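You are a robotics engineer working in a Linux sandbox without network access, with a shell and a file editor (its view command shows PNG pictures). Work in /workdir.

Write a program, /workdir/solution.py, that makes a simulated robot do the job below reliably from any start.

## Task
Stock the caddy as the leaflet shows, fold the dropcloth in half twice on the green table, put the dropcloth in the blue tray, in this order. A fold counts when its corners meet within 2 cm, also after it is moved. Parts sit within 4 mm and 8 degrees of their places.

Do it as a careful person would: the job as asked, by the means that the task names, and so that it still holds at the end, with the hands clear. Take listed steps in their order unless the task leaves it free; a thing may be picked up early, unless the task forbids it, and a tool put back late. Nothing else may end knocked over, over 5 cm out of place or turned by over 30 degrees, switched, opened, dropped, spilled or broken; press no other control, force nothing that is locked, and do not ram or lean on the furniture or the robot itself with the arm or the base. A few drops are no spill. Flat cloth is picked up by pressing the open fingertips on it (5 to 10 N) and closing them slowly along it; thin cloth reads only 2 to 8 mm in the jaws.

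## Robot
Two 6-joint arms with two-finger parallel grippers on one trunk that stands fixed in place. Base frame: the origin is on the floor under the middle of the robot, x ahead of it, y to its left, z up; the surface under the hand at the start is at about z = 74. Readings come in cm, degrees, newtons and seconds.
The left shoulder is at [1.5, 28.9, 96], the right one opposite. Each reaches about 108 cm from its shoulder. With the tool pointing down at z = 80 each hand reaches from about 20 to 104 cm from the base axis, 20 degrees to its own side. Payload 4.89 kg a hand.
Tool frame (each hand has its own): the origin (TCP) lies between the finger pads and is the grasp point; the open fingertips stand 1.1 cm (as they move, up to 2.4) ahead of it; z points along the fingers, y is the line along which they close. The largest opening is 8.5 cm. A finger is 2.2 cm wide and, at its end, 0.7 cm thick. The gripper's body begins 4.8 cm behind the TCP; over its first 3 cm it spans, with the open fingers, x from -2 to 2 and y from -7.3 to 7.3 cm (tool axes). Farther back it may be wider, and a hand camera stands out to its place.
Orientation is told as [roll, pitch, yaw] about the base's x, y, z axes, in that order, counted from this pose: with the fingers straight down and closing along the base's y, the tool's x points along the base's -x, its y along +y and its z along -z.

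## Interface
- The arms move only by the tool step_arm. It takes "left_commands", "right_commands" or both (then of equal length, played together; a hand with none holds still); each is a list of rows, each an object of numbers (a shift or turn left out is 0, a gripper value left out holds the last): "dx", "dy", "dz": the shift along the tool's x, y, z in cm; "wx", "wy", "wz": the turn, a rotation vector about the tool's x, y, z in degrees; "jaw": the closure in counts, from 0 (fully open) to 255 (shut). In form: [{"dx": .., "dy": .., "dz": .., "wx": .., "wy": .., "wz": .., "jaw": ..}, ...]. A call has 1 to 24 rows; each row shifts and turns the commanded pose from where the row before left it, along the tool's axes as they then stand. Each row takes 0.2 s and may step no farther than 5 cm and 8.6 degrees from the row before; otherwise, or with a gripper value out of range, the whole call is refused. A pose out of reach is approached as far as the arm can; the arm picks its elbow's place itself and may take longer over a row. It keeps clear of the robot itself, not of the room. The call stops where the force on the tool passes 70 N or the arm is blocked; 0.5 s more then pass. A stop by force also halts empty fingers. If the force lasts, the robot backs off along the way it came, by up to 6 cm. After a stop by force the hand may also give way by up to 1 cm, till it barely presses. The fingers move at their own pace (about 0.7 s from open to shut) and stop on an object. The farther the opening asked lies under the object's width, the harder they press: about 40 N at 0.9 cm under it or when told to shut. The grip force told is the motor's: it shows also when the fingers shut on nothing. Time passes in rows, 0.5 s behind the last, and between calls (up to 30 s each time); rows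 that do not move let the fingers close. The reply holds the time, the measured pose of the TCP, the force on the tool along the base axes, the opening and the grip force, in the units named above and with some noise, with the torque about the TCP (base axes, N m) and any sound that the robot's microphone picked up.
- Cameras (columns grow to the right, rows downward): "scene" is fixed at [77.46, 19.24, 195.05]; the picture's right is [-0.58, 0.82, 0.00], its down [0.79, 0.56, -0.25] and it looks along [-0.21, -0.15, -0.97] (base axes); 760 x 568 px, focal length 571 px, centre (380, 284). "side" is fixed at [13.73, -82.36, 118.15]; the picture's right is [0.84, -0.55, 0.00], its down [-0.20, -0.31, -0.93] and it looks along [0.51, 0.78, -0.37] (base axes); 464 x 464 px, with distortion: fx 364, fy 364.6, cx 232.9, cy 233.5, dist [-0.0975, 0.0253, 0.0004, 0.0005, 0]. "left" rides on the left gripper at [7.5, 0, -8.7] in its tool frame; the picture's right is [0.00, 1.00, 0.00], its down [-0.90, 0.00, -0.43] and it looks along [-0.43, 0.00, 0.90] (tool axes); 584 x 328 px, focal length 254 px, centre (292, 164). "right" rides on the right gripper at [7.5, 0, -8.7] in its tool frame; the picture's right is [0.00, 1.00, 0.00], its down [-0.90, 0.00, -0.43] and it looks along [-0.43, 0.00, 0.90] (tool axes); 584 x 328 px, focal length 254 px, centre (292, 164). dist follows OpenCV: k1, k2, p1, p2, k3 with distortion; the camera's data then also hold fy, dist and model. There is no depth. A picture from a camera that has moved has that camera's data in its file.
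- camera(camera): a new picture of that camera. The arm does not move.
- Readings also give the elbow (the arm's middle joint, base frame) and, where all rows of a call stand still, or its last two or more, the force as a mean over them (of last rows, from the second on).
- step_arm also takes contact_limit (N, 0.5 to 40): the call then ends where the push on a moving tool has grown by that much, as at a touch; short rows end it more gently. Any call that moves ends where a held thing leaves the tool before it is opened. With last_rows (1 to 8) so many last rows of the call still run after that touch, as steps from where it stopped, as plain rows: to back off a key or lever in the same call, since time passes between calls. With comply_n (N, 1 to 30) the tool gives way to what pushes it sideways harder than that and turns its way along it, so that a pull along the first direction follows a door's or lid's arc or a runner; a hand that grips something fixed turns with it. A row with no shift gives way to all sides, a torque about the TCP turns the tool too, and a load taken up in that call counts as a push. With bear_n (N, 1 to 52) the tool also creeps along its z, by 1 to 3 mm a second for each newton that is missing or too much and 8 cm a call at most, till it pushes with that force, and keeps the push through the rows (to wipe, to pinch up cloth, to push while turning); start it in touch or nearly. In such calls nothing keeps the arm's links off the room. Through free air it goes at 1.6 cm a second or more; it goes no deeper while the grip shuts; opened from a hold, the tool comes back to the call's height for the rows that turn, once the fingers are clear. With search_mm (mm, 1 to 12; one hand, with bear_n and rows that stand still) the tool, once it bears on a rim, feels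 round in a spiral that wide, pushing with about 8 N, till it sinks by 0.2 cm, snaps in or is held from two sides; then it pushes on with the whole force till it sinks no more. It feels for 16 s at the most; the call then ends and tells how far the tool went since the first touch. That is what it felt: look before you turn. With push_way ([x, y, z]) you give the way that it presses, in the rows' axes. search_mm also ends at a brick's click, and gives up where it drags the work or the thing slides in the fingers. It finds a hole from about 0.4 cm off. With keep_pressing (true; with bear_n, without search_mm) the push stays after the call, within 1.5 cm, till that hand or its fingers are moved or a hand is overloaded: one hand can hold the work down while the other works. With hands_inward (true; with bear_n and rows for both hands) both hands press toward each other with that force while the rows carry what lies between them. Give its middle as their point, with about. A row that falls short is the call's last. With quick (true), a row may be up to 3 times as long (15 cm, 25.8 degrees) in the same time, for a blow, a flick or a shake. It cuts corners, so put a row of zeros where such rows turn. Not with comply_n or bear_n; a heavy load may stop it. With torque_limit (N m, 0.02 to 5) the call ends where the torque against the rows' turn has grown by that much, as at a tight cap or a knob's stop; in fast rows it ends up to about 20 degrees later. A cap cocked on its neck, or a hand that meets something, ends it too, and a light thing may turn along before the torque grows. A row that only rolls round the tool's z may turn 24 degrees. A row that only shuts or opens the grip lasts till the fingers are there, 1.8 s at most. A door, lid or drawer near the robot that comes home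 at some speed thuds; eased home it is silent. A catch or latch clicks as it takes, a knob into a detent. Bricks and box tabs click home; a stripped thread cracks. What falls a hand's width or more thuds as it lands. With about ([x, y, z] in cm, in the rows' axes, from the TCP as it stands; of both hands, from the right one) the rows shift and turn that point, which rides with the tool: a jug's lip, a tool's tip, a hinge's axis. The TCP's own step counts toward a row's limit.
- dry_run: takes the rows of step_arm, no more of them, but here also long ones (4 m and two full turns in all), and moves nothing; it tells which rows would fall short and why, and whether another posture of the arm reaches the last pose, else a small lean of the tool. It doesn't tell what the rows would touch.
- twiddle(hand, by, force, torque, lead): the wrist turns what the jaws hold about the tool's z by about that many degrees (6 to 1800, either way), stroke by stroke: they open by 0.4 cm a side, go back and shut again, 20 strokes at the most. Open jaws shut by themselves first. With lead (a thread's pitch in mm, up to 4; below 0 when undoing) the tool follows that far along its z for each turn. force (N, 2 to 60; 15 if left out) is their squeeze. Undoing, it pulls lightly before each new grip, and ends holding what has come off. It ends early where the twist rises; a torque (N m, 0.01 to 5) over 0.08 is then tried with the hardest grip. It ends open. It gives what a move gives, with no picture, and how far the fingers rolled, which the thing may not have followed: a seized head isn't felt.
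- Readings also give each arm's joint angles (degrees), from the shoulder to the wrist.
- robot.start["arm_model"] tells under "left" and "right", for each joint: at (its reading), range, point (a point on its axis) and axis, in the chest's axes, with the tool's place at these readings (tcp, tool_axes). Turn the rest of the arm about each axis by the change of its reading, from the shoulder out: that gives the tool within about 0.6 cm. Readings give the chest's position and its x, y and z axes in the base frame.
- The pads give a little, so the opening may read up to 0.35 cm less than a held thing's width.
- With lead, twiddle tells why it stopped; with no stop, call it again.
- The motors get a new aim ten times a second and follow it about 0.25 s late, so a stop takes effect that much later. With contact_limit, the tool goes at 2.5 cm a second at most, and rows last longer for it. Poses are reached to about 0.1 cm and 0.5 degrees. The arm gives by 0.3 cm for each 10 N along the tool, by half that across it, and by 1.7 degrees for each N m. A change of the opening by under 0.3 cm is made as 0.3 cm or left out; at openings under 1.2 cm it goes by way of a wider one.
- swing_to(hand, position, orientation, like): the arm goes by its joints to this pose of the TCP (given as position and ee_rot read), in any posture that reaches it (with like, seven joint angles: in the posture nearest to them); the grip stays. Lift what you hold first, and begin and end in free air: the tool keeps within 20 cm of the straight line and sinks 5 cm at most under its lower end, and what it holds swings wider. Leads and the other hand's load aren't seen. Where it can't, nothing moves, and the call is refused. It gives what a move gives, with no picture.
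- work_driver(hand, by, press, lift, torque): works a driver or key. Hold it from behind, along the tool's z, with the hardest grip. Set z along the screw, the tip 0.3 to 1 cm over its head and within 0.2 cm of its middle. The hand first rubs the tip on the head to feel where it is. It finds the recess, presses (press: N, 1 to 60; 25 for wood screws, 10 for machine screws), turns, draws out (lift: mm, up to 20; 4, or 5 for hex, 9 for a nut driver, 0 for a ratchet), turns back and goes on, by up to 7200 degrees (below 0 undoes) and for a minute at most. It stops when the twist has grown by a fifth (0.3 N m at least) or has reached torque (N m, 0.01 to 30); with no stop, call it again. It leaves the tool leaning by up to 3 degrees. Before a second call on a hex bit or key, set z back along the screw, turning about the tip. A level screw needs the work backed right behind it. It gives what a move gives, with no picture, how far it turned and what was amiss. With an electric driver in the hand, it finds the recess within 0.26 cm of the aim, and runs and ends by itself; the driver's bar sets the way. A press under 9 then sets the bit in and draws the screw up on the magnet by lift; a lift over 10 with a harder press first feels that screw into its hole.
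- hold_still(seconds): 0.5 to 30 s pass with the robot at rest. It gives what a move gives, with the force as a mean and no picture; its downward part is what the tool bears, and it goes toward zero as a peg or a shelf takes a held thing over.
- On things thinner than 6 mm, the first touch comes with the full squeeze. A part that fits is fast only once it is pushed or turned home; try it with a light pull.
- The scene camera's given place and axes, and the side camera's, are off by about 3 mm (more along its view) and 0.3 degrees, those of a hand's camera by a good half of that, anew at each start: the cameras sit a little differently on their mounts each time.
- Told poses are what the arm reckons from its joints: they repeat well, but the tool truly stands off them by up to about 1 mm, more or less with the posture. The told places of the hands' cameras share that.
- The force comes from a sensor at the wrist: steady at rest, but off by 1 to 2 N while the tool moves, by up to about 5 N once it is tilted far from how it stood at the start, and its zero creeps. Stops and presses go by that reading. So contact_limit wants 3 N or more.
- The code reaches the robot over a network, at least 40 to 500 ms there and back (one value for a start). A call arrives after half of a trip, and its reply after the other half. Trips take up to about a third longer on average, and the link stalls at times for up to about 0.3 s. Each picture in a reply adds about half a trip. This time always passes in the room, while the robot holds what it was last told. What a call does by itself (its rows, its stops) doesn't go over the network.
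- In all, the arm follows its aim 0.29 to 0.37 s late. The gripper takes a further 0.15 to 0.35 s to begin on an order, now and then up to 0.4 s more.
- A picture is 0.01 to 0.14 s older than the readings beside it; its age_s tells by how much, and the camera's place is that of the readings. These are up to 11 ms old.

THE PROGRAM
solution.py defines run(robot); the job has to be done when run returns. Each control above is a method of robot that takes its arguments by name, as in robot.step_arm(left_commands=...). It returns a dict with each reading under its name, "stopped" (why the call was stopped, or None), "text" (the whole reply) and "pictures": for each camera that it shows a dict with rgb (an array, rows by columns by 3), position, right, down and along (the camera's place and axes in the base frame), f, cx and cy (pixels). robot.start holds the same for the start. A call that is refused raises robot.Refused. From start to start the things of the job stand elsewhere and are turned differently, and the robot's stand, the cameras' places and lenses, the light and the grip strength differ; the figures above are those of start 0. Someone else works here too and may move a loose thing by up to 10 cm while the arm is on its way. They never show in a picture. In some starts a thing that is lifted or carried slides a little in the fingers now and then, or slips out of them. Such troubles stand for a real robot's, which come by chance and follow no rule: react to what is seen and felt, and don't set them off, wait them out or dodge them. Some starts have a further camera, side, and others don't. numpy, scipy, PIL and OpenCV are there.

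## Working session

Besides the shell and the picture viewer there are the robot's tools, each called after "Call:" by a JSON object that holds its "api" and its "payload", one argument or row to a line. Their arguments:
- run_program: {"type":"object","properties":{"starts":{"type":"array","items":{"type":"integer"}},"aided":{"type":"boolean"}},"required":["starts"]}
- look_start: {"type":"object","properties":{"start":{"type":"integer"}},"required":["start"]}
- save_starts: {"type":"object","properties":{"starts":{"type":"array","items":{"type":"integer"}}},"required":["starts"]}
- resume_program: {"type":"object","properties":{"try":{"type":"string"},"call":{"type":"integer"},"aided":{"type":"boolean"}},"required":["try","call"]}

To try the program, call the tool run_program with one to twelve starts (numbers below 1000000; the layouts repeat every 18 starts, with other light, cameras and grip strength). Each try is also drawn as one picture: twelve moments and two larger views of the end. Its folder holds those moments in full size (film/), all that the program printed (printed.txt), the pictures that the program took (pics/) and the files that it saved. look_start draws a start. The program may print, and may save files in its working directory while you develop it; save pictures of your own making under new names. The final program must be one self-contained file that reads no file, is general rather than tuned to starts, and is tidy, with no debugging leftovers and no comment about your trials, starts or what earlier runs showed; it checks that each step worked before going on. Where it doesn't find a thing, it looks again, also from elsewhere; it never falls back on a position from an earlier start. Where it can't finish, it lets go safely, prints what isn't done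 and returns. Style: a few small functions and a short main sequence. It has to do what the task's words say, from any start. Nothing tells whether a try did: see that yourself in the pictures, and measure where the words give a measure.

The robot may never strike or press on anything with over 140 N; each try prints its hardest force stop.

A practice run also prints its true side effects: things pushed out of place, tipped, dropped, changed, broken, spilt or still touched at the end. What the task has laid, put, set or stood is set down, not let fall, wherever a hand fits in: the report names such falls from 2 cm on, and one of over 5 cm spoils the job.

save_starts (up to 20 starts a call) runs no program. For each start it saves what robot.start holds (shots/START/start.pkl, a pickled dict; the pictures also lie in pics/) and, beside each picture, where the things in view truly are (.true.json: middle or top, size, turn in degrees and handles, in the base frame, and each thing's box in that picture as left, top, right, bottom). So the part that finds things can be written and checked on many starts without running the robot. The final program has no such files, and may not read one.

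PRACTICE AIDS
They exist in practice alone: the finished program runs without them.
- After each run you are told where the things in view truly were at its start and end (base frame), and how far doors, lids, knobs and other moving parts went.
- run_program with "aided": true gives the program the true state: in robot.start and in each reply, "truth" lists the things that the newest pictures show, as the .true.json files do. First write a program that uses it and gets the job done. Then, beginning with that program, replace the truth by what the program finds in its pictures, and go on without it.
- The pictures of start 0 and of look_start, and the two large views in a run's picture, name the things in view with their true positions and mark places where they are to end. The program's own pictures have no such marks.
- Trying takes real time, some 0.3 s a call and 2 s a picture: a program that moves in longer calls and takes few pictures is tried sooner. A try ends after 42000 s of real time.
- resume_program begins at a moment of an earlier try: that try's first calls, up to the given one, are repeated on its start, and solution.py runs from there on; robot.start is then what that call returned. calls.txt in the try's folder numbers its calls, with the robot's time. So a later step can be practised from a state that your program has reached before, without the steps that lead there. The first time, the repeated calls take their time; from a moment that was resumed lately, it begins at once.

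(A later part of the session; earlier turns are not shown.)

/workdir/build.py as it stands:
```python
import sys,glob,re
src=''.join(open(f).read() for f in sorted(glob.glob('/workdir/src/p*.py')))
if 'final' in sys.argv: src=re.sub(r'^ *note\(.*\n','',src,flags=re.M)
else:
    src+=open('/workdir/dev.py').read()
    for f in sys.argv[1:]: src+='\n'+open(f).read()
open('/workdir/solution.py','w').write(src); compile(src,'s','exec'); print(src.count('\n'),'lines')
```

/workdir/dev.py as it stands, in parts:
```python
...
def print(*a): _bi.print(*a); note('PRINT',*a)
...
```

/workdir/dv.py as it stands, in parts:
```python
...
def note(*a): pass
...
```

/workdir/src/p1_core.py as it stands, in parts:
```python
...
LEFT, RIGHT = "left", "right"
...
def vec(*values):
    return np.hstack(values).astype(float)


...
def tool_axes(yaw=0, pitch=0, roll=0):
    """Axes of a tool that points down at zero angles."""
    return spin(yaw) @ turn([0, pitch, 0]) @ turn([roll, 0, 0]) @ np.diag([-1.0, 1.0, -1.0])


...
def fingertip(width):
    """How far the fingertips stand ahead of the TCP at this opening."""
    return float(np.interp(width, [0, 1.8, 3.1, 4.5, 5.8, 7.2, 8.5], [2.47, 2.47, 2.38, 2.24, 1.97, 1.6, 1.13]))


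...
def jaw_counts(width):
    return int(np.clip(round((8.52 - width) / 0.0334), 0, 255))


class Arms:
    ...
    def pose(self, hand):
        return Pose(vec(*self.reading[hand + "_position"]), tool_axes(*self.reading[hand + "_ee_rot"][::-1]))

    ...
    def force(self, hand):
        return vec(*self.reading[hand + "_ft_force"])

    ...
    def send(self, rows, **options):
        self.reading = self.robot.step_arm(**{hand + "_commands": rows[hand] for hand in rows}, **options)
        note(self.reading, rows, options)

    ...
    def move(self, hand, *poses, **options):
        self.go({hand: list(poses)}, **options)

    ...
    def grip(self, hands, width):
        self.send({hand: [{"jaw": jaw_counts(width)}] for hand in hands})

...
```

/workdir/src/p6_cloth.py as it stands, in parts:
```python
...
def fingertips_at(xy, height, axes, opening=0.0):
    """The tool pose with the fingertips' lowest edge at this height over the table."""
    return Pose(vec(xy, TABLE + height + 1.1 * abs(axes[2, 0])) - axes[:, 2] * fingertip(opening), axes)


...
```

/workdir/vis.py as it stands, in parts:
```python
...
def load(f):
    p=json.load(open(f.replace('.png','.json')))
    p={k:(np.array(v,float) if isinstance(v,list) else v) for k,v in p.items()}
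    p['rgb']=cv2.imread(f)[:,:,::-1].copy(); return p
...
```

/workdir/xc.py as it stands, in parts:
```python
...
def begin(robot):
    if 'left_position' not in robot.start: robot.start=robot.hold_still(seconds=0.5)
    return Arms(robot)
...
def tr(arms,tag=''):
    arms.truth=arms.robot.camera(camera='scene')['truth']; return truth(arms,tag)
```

```bash
cd /workdir; python3 - <<'E'
import pickle
L=pickle.load(open('layouts.pkl','rb'))
for k in range(18):
    c,T=L[k]; tr=[t for t in T if t['name']=='blue tray']
    t=tr[0] if tr else None
    print(k,'caddy',c[:2],'edge x %.1f'%(c[0]-13.4),'tray',{q:t[q] for q in t if q in('centre','yaw')} if t else None)
E
grep -n "passed its limit" runs/012_start2[1289]/log.txt | cut -c1-420 | awk 'NR%2==1'; sed -n 108,113p runs/012_start22/log.txt | cut -c1-200; head -5 runs/012_start22/calls.txt
```

```text
0 caddy [ 44. -28.] edge x 30.6 tray {'yaw': -72.0}
1 caddy [ 54. -23.] edge x 40.6 tray {'yaw': -86.0}
2 caddy [ 34. -23.] edge x 20.6 tray {'yaw': -110.0}
3 caddy [ 39. -33.] edge x 25.6 tray {'yaw': -95.0}
4 caddy [ 39. -28.] edge x 25.6 tray {'yaw': -92.0}
5 caddy [ 39. -38.] edge x 25.6 tray {'yaw': -101.0}
6 caddy [ 54. -33.] edge x 40.6 tray {'yaw': -84.0}
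7 caddy [ 39. -33.] edge x 25.6 tray {'yaw': -73.0}
8 caddy [ 49. -33.] edge x 35.6 tray {'yaw': -113.0}
9 caddy [ 49. -38.] edge x 35.6 tray {'yaw': -79.0}
10 caddy [ 54. -38.] edge x 40.6 tray {'yaw': -73.0}
11 caddy [ 44. -33.] edge x 30.6 tray {'yaw': -89.0}
12 caddy [ 54. -48.] edge x 40.6 tray {'yaw': -90.0}
13 caddy [ 39. -48.] edge x 25.6 tray {'yaw': -87.0}
14 caddy [ 49. -33.] edge x 35.6 tray {'yaw': -95.0}
15 caddy [ 39. -48.] edge x 25.6 tray {'yaw': -111.0}
16 caddy [ 44. -38.] edge x 30.6 tray {'yaw': -84.0}
17 caddy [ 44. -33.] edge x 30.6 tray {'yaw': -88.0}
runs/012_start21/log.txt:241:  > take_hold l 15 [34.74, 13.02, 76.68] [0.6, -0.1, 49.1] F [-1.4, -0.9, 5.3] w 1.29 0.2 t 225.7 1429 stopped in row 11 (right hand): the force on the tool passed its limit at 82 N (the readings are from after th
runs/012_start21/log.txt:257:  > spread l 20 [42.35, 30.61, 80.41] [-0.1, -0.1, 52.7] F [-0.6, -0.4, 2.5] w 1.29 0.0 t 244.7 1502 stopped in row 18 (left hand): the force on the tool passed its limit at 70 N (the readings are from after the
runs/012_start21/log.txt:259:PRINT spreading the cloth: stopped in row 18 (left hand): the force on the tool passed its limit at 70 N (the readings are from after the stop); the commanded pose is now the measured one
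runs/012_start22/log.txt:114:  > take_hold r 18 [62.44, -2.45, 77.13] [0.2, -0.4, -16.3] F [-0.3, 0.0, 3.5] w 0.53 21.7 t 154.9 1325 stopped in row 16 (left hand): the force on the tool passed its limit at 84 N (the readings are from after the
runs/012_start22/log.txt:149:  > take_hold r 18 [59.44, 19.45, 76.57] [-0.3, -0.1, 116.5] F [-0.3, 0.4, 1.7] w 2.0 0.2 t 193.6 1748 stopped in row 12 (left hand): the force on the tool passed its limit at 90 N (the readings are from after the
runs/012_start22/log.txt:186:  > take_hold r 18 [58.95, 19.26, 76.57] [-0.4, -0.1, 116.6] F [0.5, 0.9, 3.5] w 1.61 0.9 t 239.5 1929 stopped in row 13 (left hand): the force on the tool passed its limit at 88 N (the readings are from after the
runs/012_start22/log.txt:223:  > take_hold r 18 [59.27, 18.75, 76.52] [-0.5, -0.1, 113.7] F [-0.1, 0.5, 3.7] w 2.93 0.5 t 282.4 2104 stopped in row 10 (left hand): the force on the tool passed its limit at 91 N (the readings are from after the
runs/012_start28/log.txt:226:  > spread r 21 [50.42, -15.41, 77.78] [-0.1, 0.2, -54.1] F [-0.6, 1.6, -0.5] w 0.32 34.9 t 310.4 1953 stopped in row 21 (left hand): the force on the tool passed its limit at 70 N (the readings are from after the
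runs/012_start29/log.txt:154:  > take_hold l 18 [34.01, 23.86, 76.59] [0.3, -0.3, 35.1] F [-0.1, 0.0, 1.5] w 1.77 0.0 t 241.6 1762 stopped in row 13 (left hand): the force on the tool passed its limit at 81 N (the readings are from after the
SPREAD [32.33 20.59] 0.87 [60.69 -7.9 ] 0.77 -44.88 0
  > take_hold l 10 [36.0, 19.51, 90.35] [-0.3, 0.1, 73.6] F [1.4, 0.4, 0.2] w 4.99 0.1 t 148.8 1255 
  > take_hold r 10 [61.73, -4.25, 90.35] [-0.2, -0.1, -16.7] F [0.1, 0.9, 0.4] w 5.04 0.1 t 148.8 1255 
  > take_hold l 6 [36.01, 19.5, 77.17] [0.1, 0.2, 73.5] F [0.2, 0.3, 0.8] w 4.99 0.0 t 151.1 1269 
  > take_hold r 6 [61.79, -4.35, 77.15] [-0.2, -0.1, -16.7] F [-0.1, -0.1, 1.0] w 5.04 0.1 t 151.1 1269 
  > take_hold l 18 [37.88, 18.91, 76.6] [0.1, 0.2, 73.6] F [0.6, -0.5, 1.6] w 0.24 32.7 t 154.9 1325 stopped in row 16 (left hand): the force on the tool passed its limit at 84 N (the readings are fro
1 0.2 s camera
2 0.5 s camera
3 0.8 s dry_run
4 3.0 s step_arm
5 3.3 s dry_run
```

```bash
cd /workdir; for a in "22 143,150" "22 218,224" "21 236,243" "29 149,156" "28 222,227"; do set -- $a; echo == $1; sed -n ${2}p runs/012_start$1/log.txt | cut -c1-140; done; grep -v "^$" runs/012_start22/printed.txt | tail -5 | cut -c1-400
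```

```text
== 22
SPREAD [32.55 33.21] 0.69 [63.5 21.5] 0.80 -69.27 0
  > take_hold l 15 [35.93, 31.33, 90.32] [0.1, 0.3, 61.0] F [1.2, 0.5, -0.3] w 5.04 0.1 t 188.2 1708 
  > take_hold r 15 [60.03, 19.68, 90.1] [0.2, 0.2, 116.6] F [0.0, 0.2, 0.7] w 4.95 0.1 t 188.2 1708 
  > take_hold l 6 [35.9, 31.31, 77.12] [0.1, 0.3, 61.0] F [0.7, 0.4, 0.3] w 5.04 0.1 t 190.6 1718 
  > take_hold r 6 [60.15, 19.7, 77.21] [0.2, 0.2, 116.6] F [0.2, 0.6, -0.2] w 4.95 0.1 t 190.6 1718 
  > take_hold l 18 [36.78, 30.89, 76.54] [-0.1, 0.0, 61.1] F [-0.4, 0.0, 11.1] w 2.49 0.5 t 193.6 1748 stopped in row 12 (left hand): the fo
  > take_hold r 18 [59.44, 19.45, 76.57] [-0.3, -0.1, 116.5] F [-0.3, 0.4, 1.7] w 2.0 0.2 t 193.6 1748 stopped in row 12 (left hand): the fo
  > take_hold l 3 [37.6, 30.43, 78.47] [-0.1, 0.1, 61.1] F [0.4, 0.2, -1.0] w 2.75 0.1 t 195.8 1770 
== 22
  > take_hold l 15 [36.31, 31.21, 90.29] [-0.2, 0.1, 54.8] F [1.0, 0.1, 0.2] w 4.99 0.0 t 277.6 2067 
  > take_hold r 15 [59.68, 18.93, 90.35] [0.3, 0.0, 113.9] F [0.0, 0.4, 0.3] w 4.99 0.1 t 277.6 2067 
  > take_hold l 6 [36.3, 31.18, 77.12] [-0.2, 0.1, 54.7] F [0.0, 0.3, 0.1] w 4.99 0.0 t 279.8 2076 
  > take_hold r 6 [59.62, 18.92, 77.18] [0.3, -0.1, 113.7] F [-0.4, 0.3, 0.6] w 4.95 0.0 t 279.8 2076 
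  > take_hold l 18 [36.95, 30.8, 76.6] [0.0, -0.1, 54.7] F [2.6, -0.1, 2.2] w 2.88 0.0 t 282.4 2104 stopped in row 10 (left hand): the force
  > take_hold r 18 [59.27, 18.75, 76.52] [-0.5, -0.1, 113.7] F [-0.1, 0.5, 3.7] w 2.93 0.5 t 282.4 2104 stopped in row 10 (left hand): the f
  > take_hold l 3 [37.7, 30.25, 78.47] [-0.1, -0.1, 54.7] F [0.8, 0.3, -0.7] w 2.88 0.1 t 284.1 2122 
== 21
SPREAD [31.64 15.64] 0.06 [ 29.43 -18.36] 0.87 3.72 0
  > take_hold l 8 [33.98, 13.67, 90.5] [0.0, 0.0, 48.5] F [-0.2, -0.3, -0.1] w 4.0 0.0 t 221.1 1390 
  > take_hold r 8 [31.75, -15.94, 90.56] [-0.1, 0.3, -45.0] F [0.6, 0.8, 0.4] w 4.0 0.1 t 221.1 1390 
  > take_hold l 6 [34.11, 13.44, 77.34] [0.1, 0.0, 49.0] F [-0.3, 0.1, 0.1] w 4.0 0.0 t 223.1 1400 
  > take_hold r 6 [31.7, -15.98, 77.37] [-0.2, 0.2, -45.0] F [0.1, 0.2, 0.6] w 4.0 0.1 t 223.1 1400 
  > take_hold l 15 [34.74, 13.02, 76.68] [0.6, -0.1, 49.1] F [-1.4, -0.9, 5.3] w 1.29 0.2 t 225.7 1429 stopped in row 11 (right hand): the f
  > take_hold r 15 [32.37, -15.34, 76.6] [-0.1, 0.0, -45.0] F [1.1, 1.4, 1.6] w 1.4 0.1 t 225.7 1429 stopped in row 11 (right hand): the for
  > take_hold l 3 [35.49, 12.33, 78.6] [0.5, 0.0, 49.1] F [-0.5, 0.4, -0.3] w 1.29 0.0 t 227.1 1442 
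== 29
SPREAD [31.16 27.82] 0.41 [69.55 23.1 ] 0.95 -82.99 0
  > take_hold l 22 [33.36, 24.75, 90.23] [0.3, 0.0, 35.1] F [0.4, -0.2, 0.6] w 5.05 0.2 t 235.7 1723 
  > take_hold r 22 [68.83, 19.18, 90.18] [0.6, 0.0, 170.6] F [0.5, 1.0, 1.3] w 4.99 0.0 t 235.7 1723 
  > take_hold l 6 [33.36, 24.75, 77.08] [0.2, 0.0, 35.0] F [0.2, 0.1, 0.5] w 5.05 0.0 t 238.2 1732 
  > take_hold r 6 [68.92, 19.36, 77.18] [-0.1, -0.1, 170.5] F [0.5, 0.1, 2.2] w 4.99 0.1 t 238.2 1732 
  > take_hold l 18 [34.01, 23.86, 76.59] [0.3, -0.3, 35.1] F [-0.1, 0.0, 1.5] w 1.77 0.0 t 241.6 1762 stopped in row 13 (left hand): the for
  > take_hold r 18 [68.76, 18.34, 76.67] [-0.6, 0.1, 170.6] F [-0.1, 0.7, 1.6] w 1.61 1.2 t 241.6 1762 stopped in row 13 (left hand): the fo
  > take_hold l 3 [34.58, 23.08, 78.56] [0.2, -0.3, 35.1] F [-0.4, 0.3, -0.2] w 1.77 0.1 t 243.5 1785 
== 28
  > spread r 24 [79.35, -15.59, 118.17] [0.0, 0.2, -54.1] F [-0.6, 2.3, 0.8] w 0.32 34.3 t 304.5 1887 stopped in row 8 (left hand): the forc
TAUT 37.76 0.28 0.32
CLOTH taut ((78.20 25.70 86.90) (81.00 -18.40 86.30) (78.60 -14.50 115.70) (79.40 24.10 114.40)) 0.17 117.70 sides [44.19 29.75 38.63 27.57]
  > spread l 21 [50.75, 22.39, 77.56] [-0.2, -0.1, 44.8] F [-0.2, -1.4, 0.2] w 0.28 35.1 t 310.4 1953 stopped in row 21 (left hand): the for
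  > spread r 21 [50.42, -15.41, 77.78] [-0.1, 0.2, -54.1] F [-0.6, 1.6, -0.5] w 0.32 34.9 t 310.4 1953 stopped in row 21 (left hand): the fo
PRINT spreading the cloth: stopped in row 21 (left hand): the force on the tool passed its limit at 70 N (the readings are from after the st
  File "solution.py", line 1389, in run
    sheet=spread_flat(arms,bench)
  File "solution.py", line 1233, in spread_flat
    raise Unfinished("the cloth does not lie flat")
<run_path>.Unfinished: the cloth does not lie flat
```

```bash
cd /workdir; python3 t18.py 012 21 22 28 20 23 27
```

```text
(no output)
```

View /workdir/v/a.png

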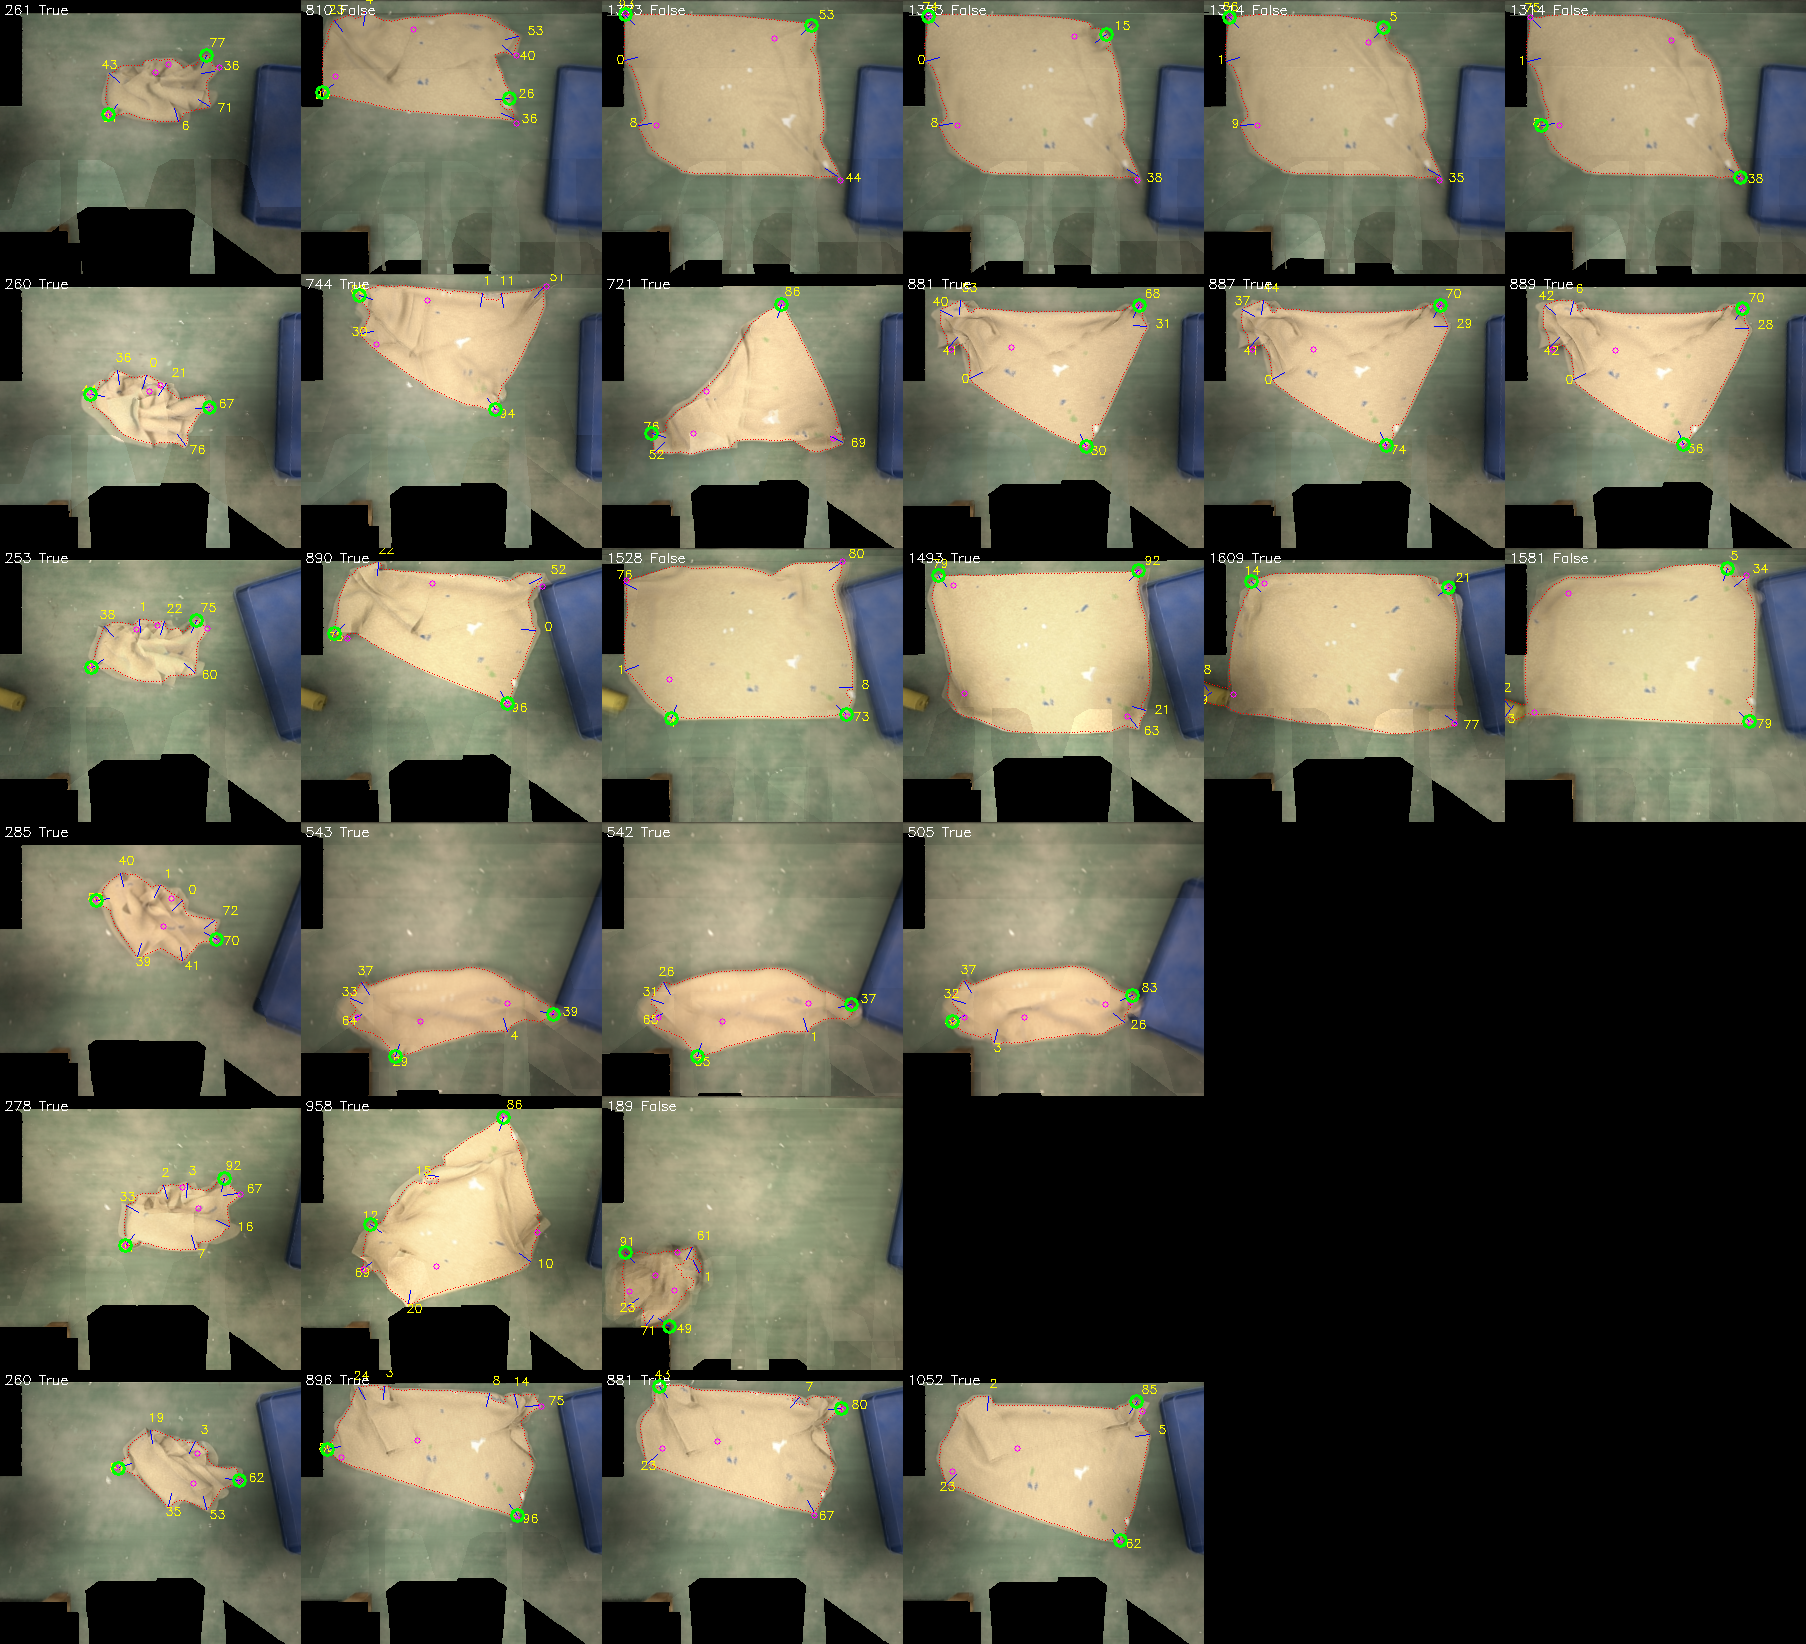

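```bash
cd /workdir
cat > x3.py <<'E'
def run(robot):
    arms=begin(robot)
    for hand,xy,yaw in ((LEFT,(34,31),58),(RIGHT,(75,0),0)):
        A=tool_axes(yaw); xy=vec(*xy)
        try:
            arms.move(hand,fingertips_at(xy,15,A,4),fingertips_at(xy,0.35,A,4),width=4,step=(4.5,2))
            note('STIFF',hand)
            for k in range(16):
                arms.send({hand:[{'dz':0.06},{},{}]})
                if abs(arms.force(hand)[2])>14: break
            note('PLAIN CLOSE')
            arms.send({hand:[{'dz':-0.15},{},{}]})
            ws=[4,3.6,3.2,2.8,2.4,2,1.6,1.2,0]
            for a,b in zip(ws,ws[1:]): arms.send({hand:[{'dy':(b-a)/2,'jaw':jaw_counts(b),'dz':fingertip(a)-fingertip(b)},{},{}]})
            for F in (6,12):
                note('BEAR',F)
                arms.aim[hand]=arms.pose(hand)
                arms.move(hand,fingertips_at(xy,3,A,5)); arms.grip([hand],5); arms.move(hand,fingertips_at(xy,1,A,5))
                ws=[5,4.6,4.2,3.8,3.4,3,2.6,2.2,1.8,1.4,0]
                arms.send({hand:[{}]*5+[{'dy':(b-a)/2,'jaw':jaw_counts(b)} for a,b in zip(ws,ws[1:])]+[{}]*3},bear_n=F); note(arms.reading['text'][:600].replace('\n',' | '))
            note('TOUCH')
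            arms.aim[hand]=arms.pose(hand)
            arms.move(hand,fingertips_at(xy,3,A,3)); arms.grip([hand],3); arms.move(hand,fingertips_at(xy,0.6,A,3))
            arms.send({hand:[{'dz':0.1}]*12},contact_limit=4); arms.send({hand:[{}]*3})
            arms.aim[hand]=arms.pose(hand); arms.move(hand,fingertips_at(xy,25,A))
        except Setback as e: note('EXC',e)
E
python3 build.py xc.py x3.py
```

```text
1409 lines
```

Call:
{"api": "run_program", "payload": {
  "starts": [22],
  "aided": true
}}

```text
start 22: the program ran to its end; ended at 72 s after 49 calls; force stops 2, the hardest at 88 N; side effects: none; picture: runs/013_start22/film.png
truly, at the start (base frame, cm): sage sample pot middle [55.9, -41.2, 76.9], turned 38.0 degrees; brick sample pot middle [55.1, -27.1, 76.9], turned -128.0 degrees; slate sample pot middle [45.4, -47.2, 76.9], turned -136.0 degrees; trim sample pot middle [50.7, -0.5, 77.0], turned 97.0 degrees; mini roller sleeve middle [53.3, -18.8, 79.0], turned 82.0 degrees; mini roller sleeve middle [65.1, -37.8, 79.0], turned 99.0 degrees; painter tape roll middle [69.2, -6.0, 75.8], turned 137.0 degrees; wall filler bottle middle [71.3, -24.0, 79.0], turned -5.0 degrees; sanding block middle [72.5, -36.1, 77.3], turned -26.0 degrees; dropcloth middle [54.5, 12.5, 76.6], its own corners [[50.1, 16.3, 74.1], [51.8, 0.8, 74.0], [51.4, 13.8, 81.2], [55.1, 27.3, 74.1]], 15% lying open; green table top [60.5, 15.0, 74.0], turned -90.0 degrees; blue tray top [52.3, 53.8, 74.4], turned -92.0 degrees; leaflet middle [85.6, -24.9, 97.3], turned -90.0 degrees
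truly, at the end (base frame, cm): sage sample pot middle [55.9, -41.2, 76.9], turned 38.0 degrees; brick sample pot middle [55.1, -27.1, 76.9], turned -128.0 degrees; slate sample pot middle [45.4, -47.2, 76.9], turned -136.0 degrees; trim sample pot middle [50.7, -0.5, 77.0], turned 97.0 degrees; mini roller sleeve middle [53.3, -18.8, 79.0], turned 82.0 degrees; mini roller sleeve middle [65.1, -37.8, 79.0], turned 99.0 degrees; painter tape roll middle [69.2, -6.0, 75.8], turned 137.0 degrees; wall filler bottle middle [71.3, -24.0, 79.0], turned -5.0 degrees; sanding block middle [72.5, -36.1, 77.3], turned -26.0 degrees; dropcloth middle [54.5, 12.5, 76.6], its own corners [[50.1, 16.3, 74.1], [51.8, 0.8, 74.0], [51.4, 13.8, 81.2], [55.1, 27.3, 74.1]], 15% lying open; green table top [60.5, 15.0, 74.0], turned -90.0 degrees; blue tray top [52.3, 53.8, 74.4], turned -92.0 degrees; leaflet middle [85.6, -24.9, 97.3], turned -90.0 degrees; blue tray middle [52.3, 53.8, 76.0], turned -92.0 degrees
```

```bash
cd /workdir; python3 - <<'E'
import re
for l in open('runs/013_start22/log.txt'):
    m=re.match(r'  > run (\w) (\d+) \[(.*?)\] \[.*?\] F \[(.*?)\] w (\S+) (\S+) t (\S+) \d+ (.*)',l)
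    print((m[2],m[3].split(', ')[2],m[4],m[5],m[7],m[8][:80]) if m else l[:500].rstrip())
E
```

```text
('16', '76.65', '0.3, 0.3, 0.6', '4.0', '4.2', '')
STIFF left
('3', '76.55', '0.4, 0.4, 0.2', '4.0', '5.5', '')
('3', '76.55', '0.4, 0.6, -0.2', '4.0', '6.9', '')
('3', '76.46', '-0.2, 0.6, -0.1', '4.0', '8.3', '')
('3', '76.46', '-0.3, 0.4, 0.2', '4.0', '9.7', '')
('3', '76.35', '0.0, 0.0, 0.1', '4.0', '11.1', '')
('3', '76.26', '0.0, 0.7, 0.7', '4.0', '12.5', '')
('3', '76.26', '0.2, 0.5, 1.4', '4.0', '13.9', '')
('3', '76.26', '0.5, -0.8, 3.6', '4.0', '15.3', '')
('3', '76.26', '0.3, -0.6, 3.5', '4.0', '16.7', '')
('3', '76.25', '-1.0, -0.2, 6.9', '4.05', '18.1', '')
('3', '76.25', '-1.7, -0.6, 9.9', '4.05', '19.4', '')
('3', '76.25', '-1.5, -0.2, 10.3', '4.05', '20.8', '')
('3', '76.25', '0.0, 0.2, 13.2', '4.07', '22.2', '')
('3', '76.25', '-0.1, 0.3, 13.1', '4.07', '23.6', '')
('3', '76.21', '-0.9, -0.8, 18.9', '4.11', '25.6', '')
PLAIN CLOSE
('3', '76.38', '-0.4, -1.0, 5.3', '3.04', '27.9', 'stopped in row 3 (left hand): the held thing left the tool; the commanded pose i')
('3', '76.32', '0.1, -0.1, 3.2', '3.67', '30.0', '')
('3', '76.37', '-0.4, 0.2, 2.3', '3.08', '31.9', '')
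('3', '76.38', '-0.6, 0.3, 2.4', '2.75', '34.1', '')
('3', '76.39', '-0.8, -0.6, 3.2', '2.44', '36.1', '')
('3', '76.44', '-1.1, 0.4, 2.5', '1.96', '38.2', '')
('3', '76.43', '-1.7, -1.3, 7.5', '1.67', '40.2', '')
('3', '76.42', '-0.4, -0.4, 4.7', '1.08', '42.1', '')
('3', '76.43', '0.0, 0.5, 0.0', '0.0', '43.6', '')
BEAR 6
('1', '78.97', '0.5, -0.4, -0.7', '0.0', '44.8', '')
('1', '79.02', '0.3, -0.4, -0.7', '4.95', '46.6', '')
('1', '77.05', '-0.1, -0.6, 0.7', '4.95', '47.8', '')
('18', '76.45', '0.3, 0.0, -0.1', '1.41', '51.2', 'stopped in row 14 (left hand): the force on the tool passed its limit at 70 N (t')
time_s: 51.2 | left_position: [35.17, 30.22, 76.45] | left_ee_rot: [-0.1, -0.1, 58.0] | left_ft_force: [0.3, 0.0, -0.1] | left_moment: [-0.01, 0.08, 0.01] | left_grip_width: 1.41 | left_grip_force: 0.0 | left_joint angles: [-3.2, 8.8, 0.0, 153.5, 162.5, 90.0, 54.8] | left_elbow: [12.6, 41.69, 137.99] | right_position: [68.48, -40.6, 106.18] | right_ee_rot: [0.0, 0.0, 0.0] | right_ft_force: [-0.2, 0.4, 0.8] | right_moment: [-0.06, -0.02, 0.0] | right_grip_width: 8.51 | right_grip_force: 0.1 | rig
BEAR 12
('1', '79.09', '0.7, 0.3, -0.6', '1.41', '52.4', '')
('1', '79.05', '0.9, 0.1, -0.5', '4.99', '54.0', '')
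('1', '77.09', '0.2, 0.3, -0.2', '4.99', '55.2', '')
('18', '76.44', '0.2, -0.6, 1.5', '2.35', '58.1', 'stopped in row 11 (left hand): the held thing left the tool; the commanded pose ')
time_s: 58.1 | left_position: [34.7, 30.58, 76.44] | left_ee_rot: [0.2, 0.0, 57.9] | left_ft_force: [0.2, -0.6, 1.5] | left_moment: [-0.1, 0.03, -0.01] | left_grip_width: 2.35 | left_grip_force: 0.3 | left_joint angles: [-4.0, 8.3, 0.0, 154.2, 162.4, 90.1, 54.0] | left_elbow: [12.2, 41.7, 138.11] | right_position: [68.49, -40.62, 106.16] | right_ee_rot: [0.0, 0.0, 0.0] | right_ft_force: [-0.1, -0.2, 0.3] | right_moment: [0.02, -0.02, 0.0] | right_grip_width: 8.51 | right_grip_force: 0.1 | right_
TOUCH
('1', '79.3', '0.5, 0.7, -0.1', '2.64', '59.3', '')
('1', '79.31', '0.5, -0.1, -0.1', '3.04', '60.9', '')
('1', '77.01', '0.1, -0.4, 0.6', '3.04', '62.1', '')
('12', '76.38', '-0.2, -0.1, 0.7', '3.04', '64.5', 'stopped in row 8 (left hand): the force on the tool changed by as much as was as')
('3', '76.38', '0.0, -0.4, 0.9', '3.04', '65.8', '')
('6', '101.45', '1.0, 0.0, -0.6', '3.04', '68.1', '')
('18', '85.34', '-0.9, 0.9, 1.5', '4.31', '72.3', 'stopped in row 17 (right hand): the force on the tool passed its limit at 88 N (')
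EXC stopped in row 17 (right hand): the force on the tool passed its limit at 88 N (the readings are from after the stop); the commanded pose is now the measured one
```

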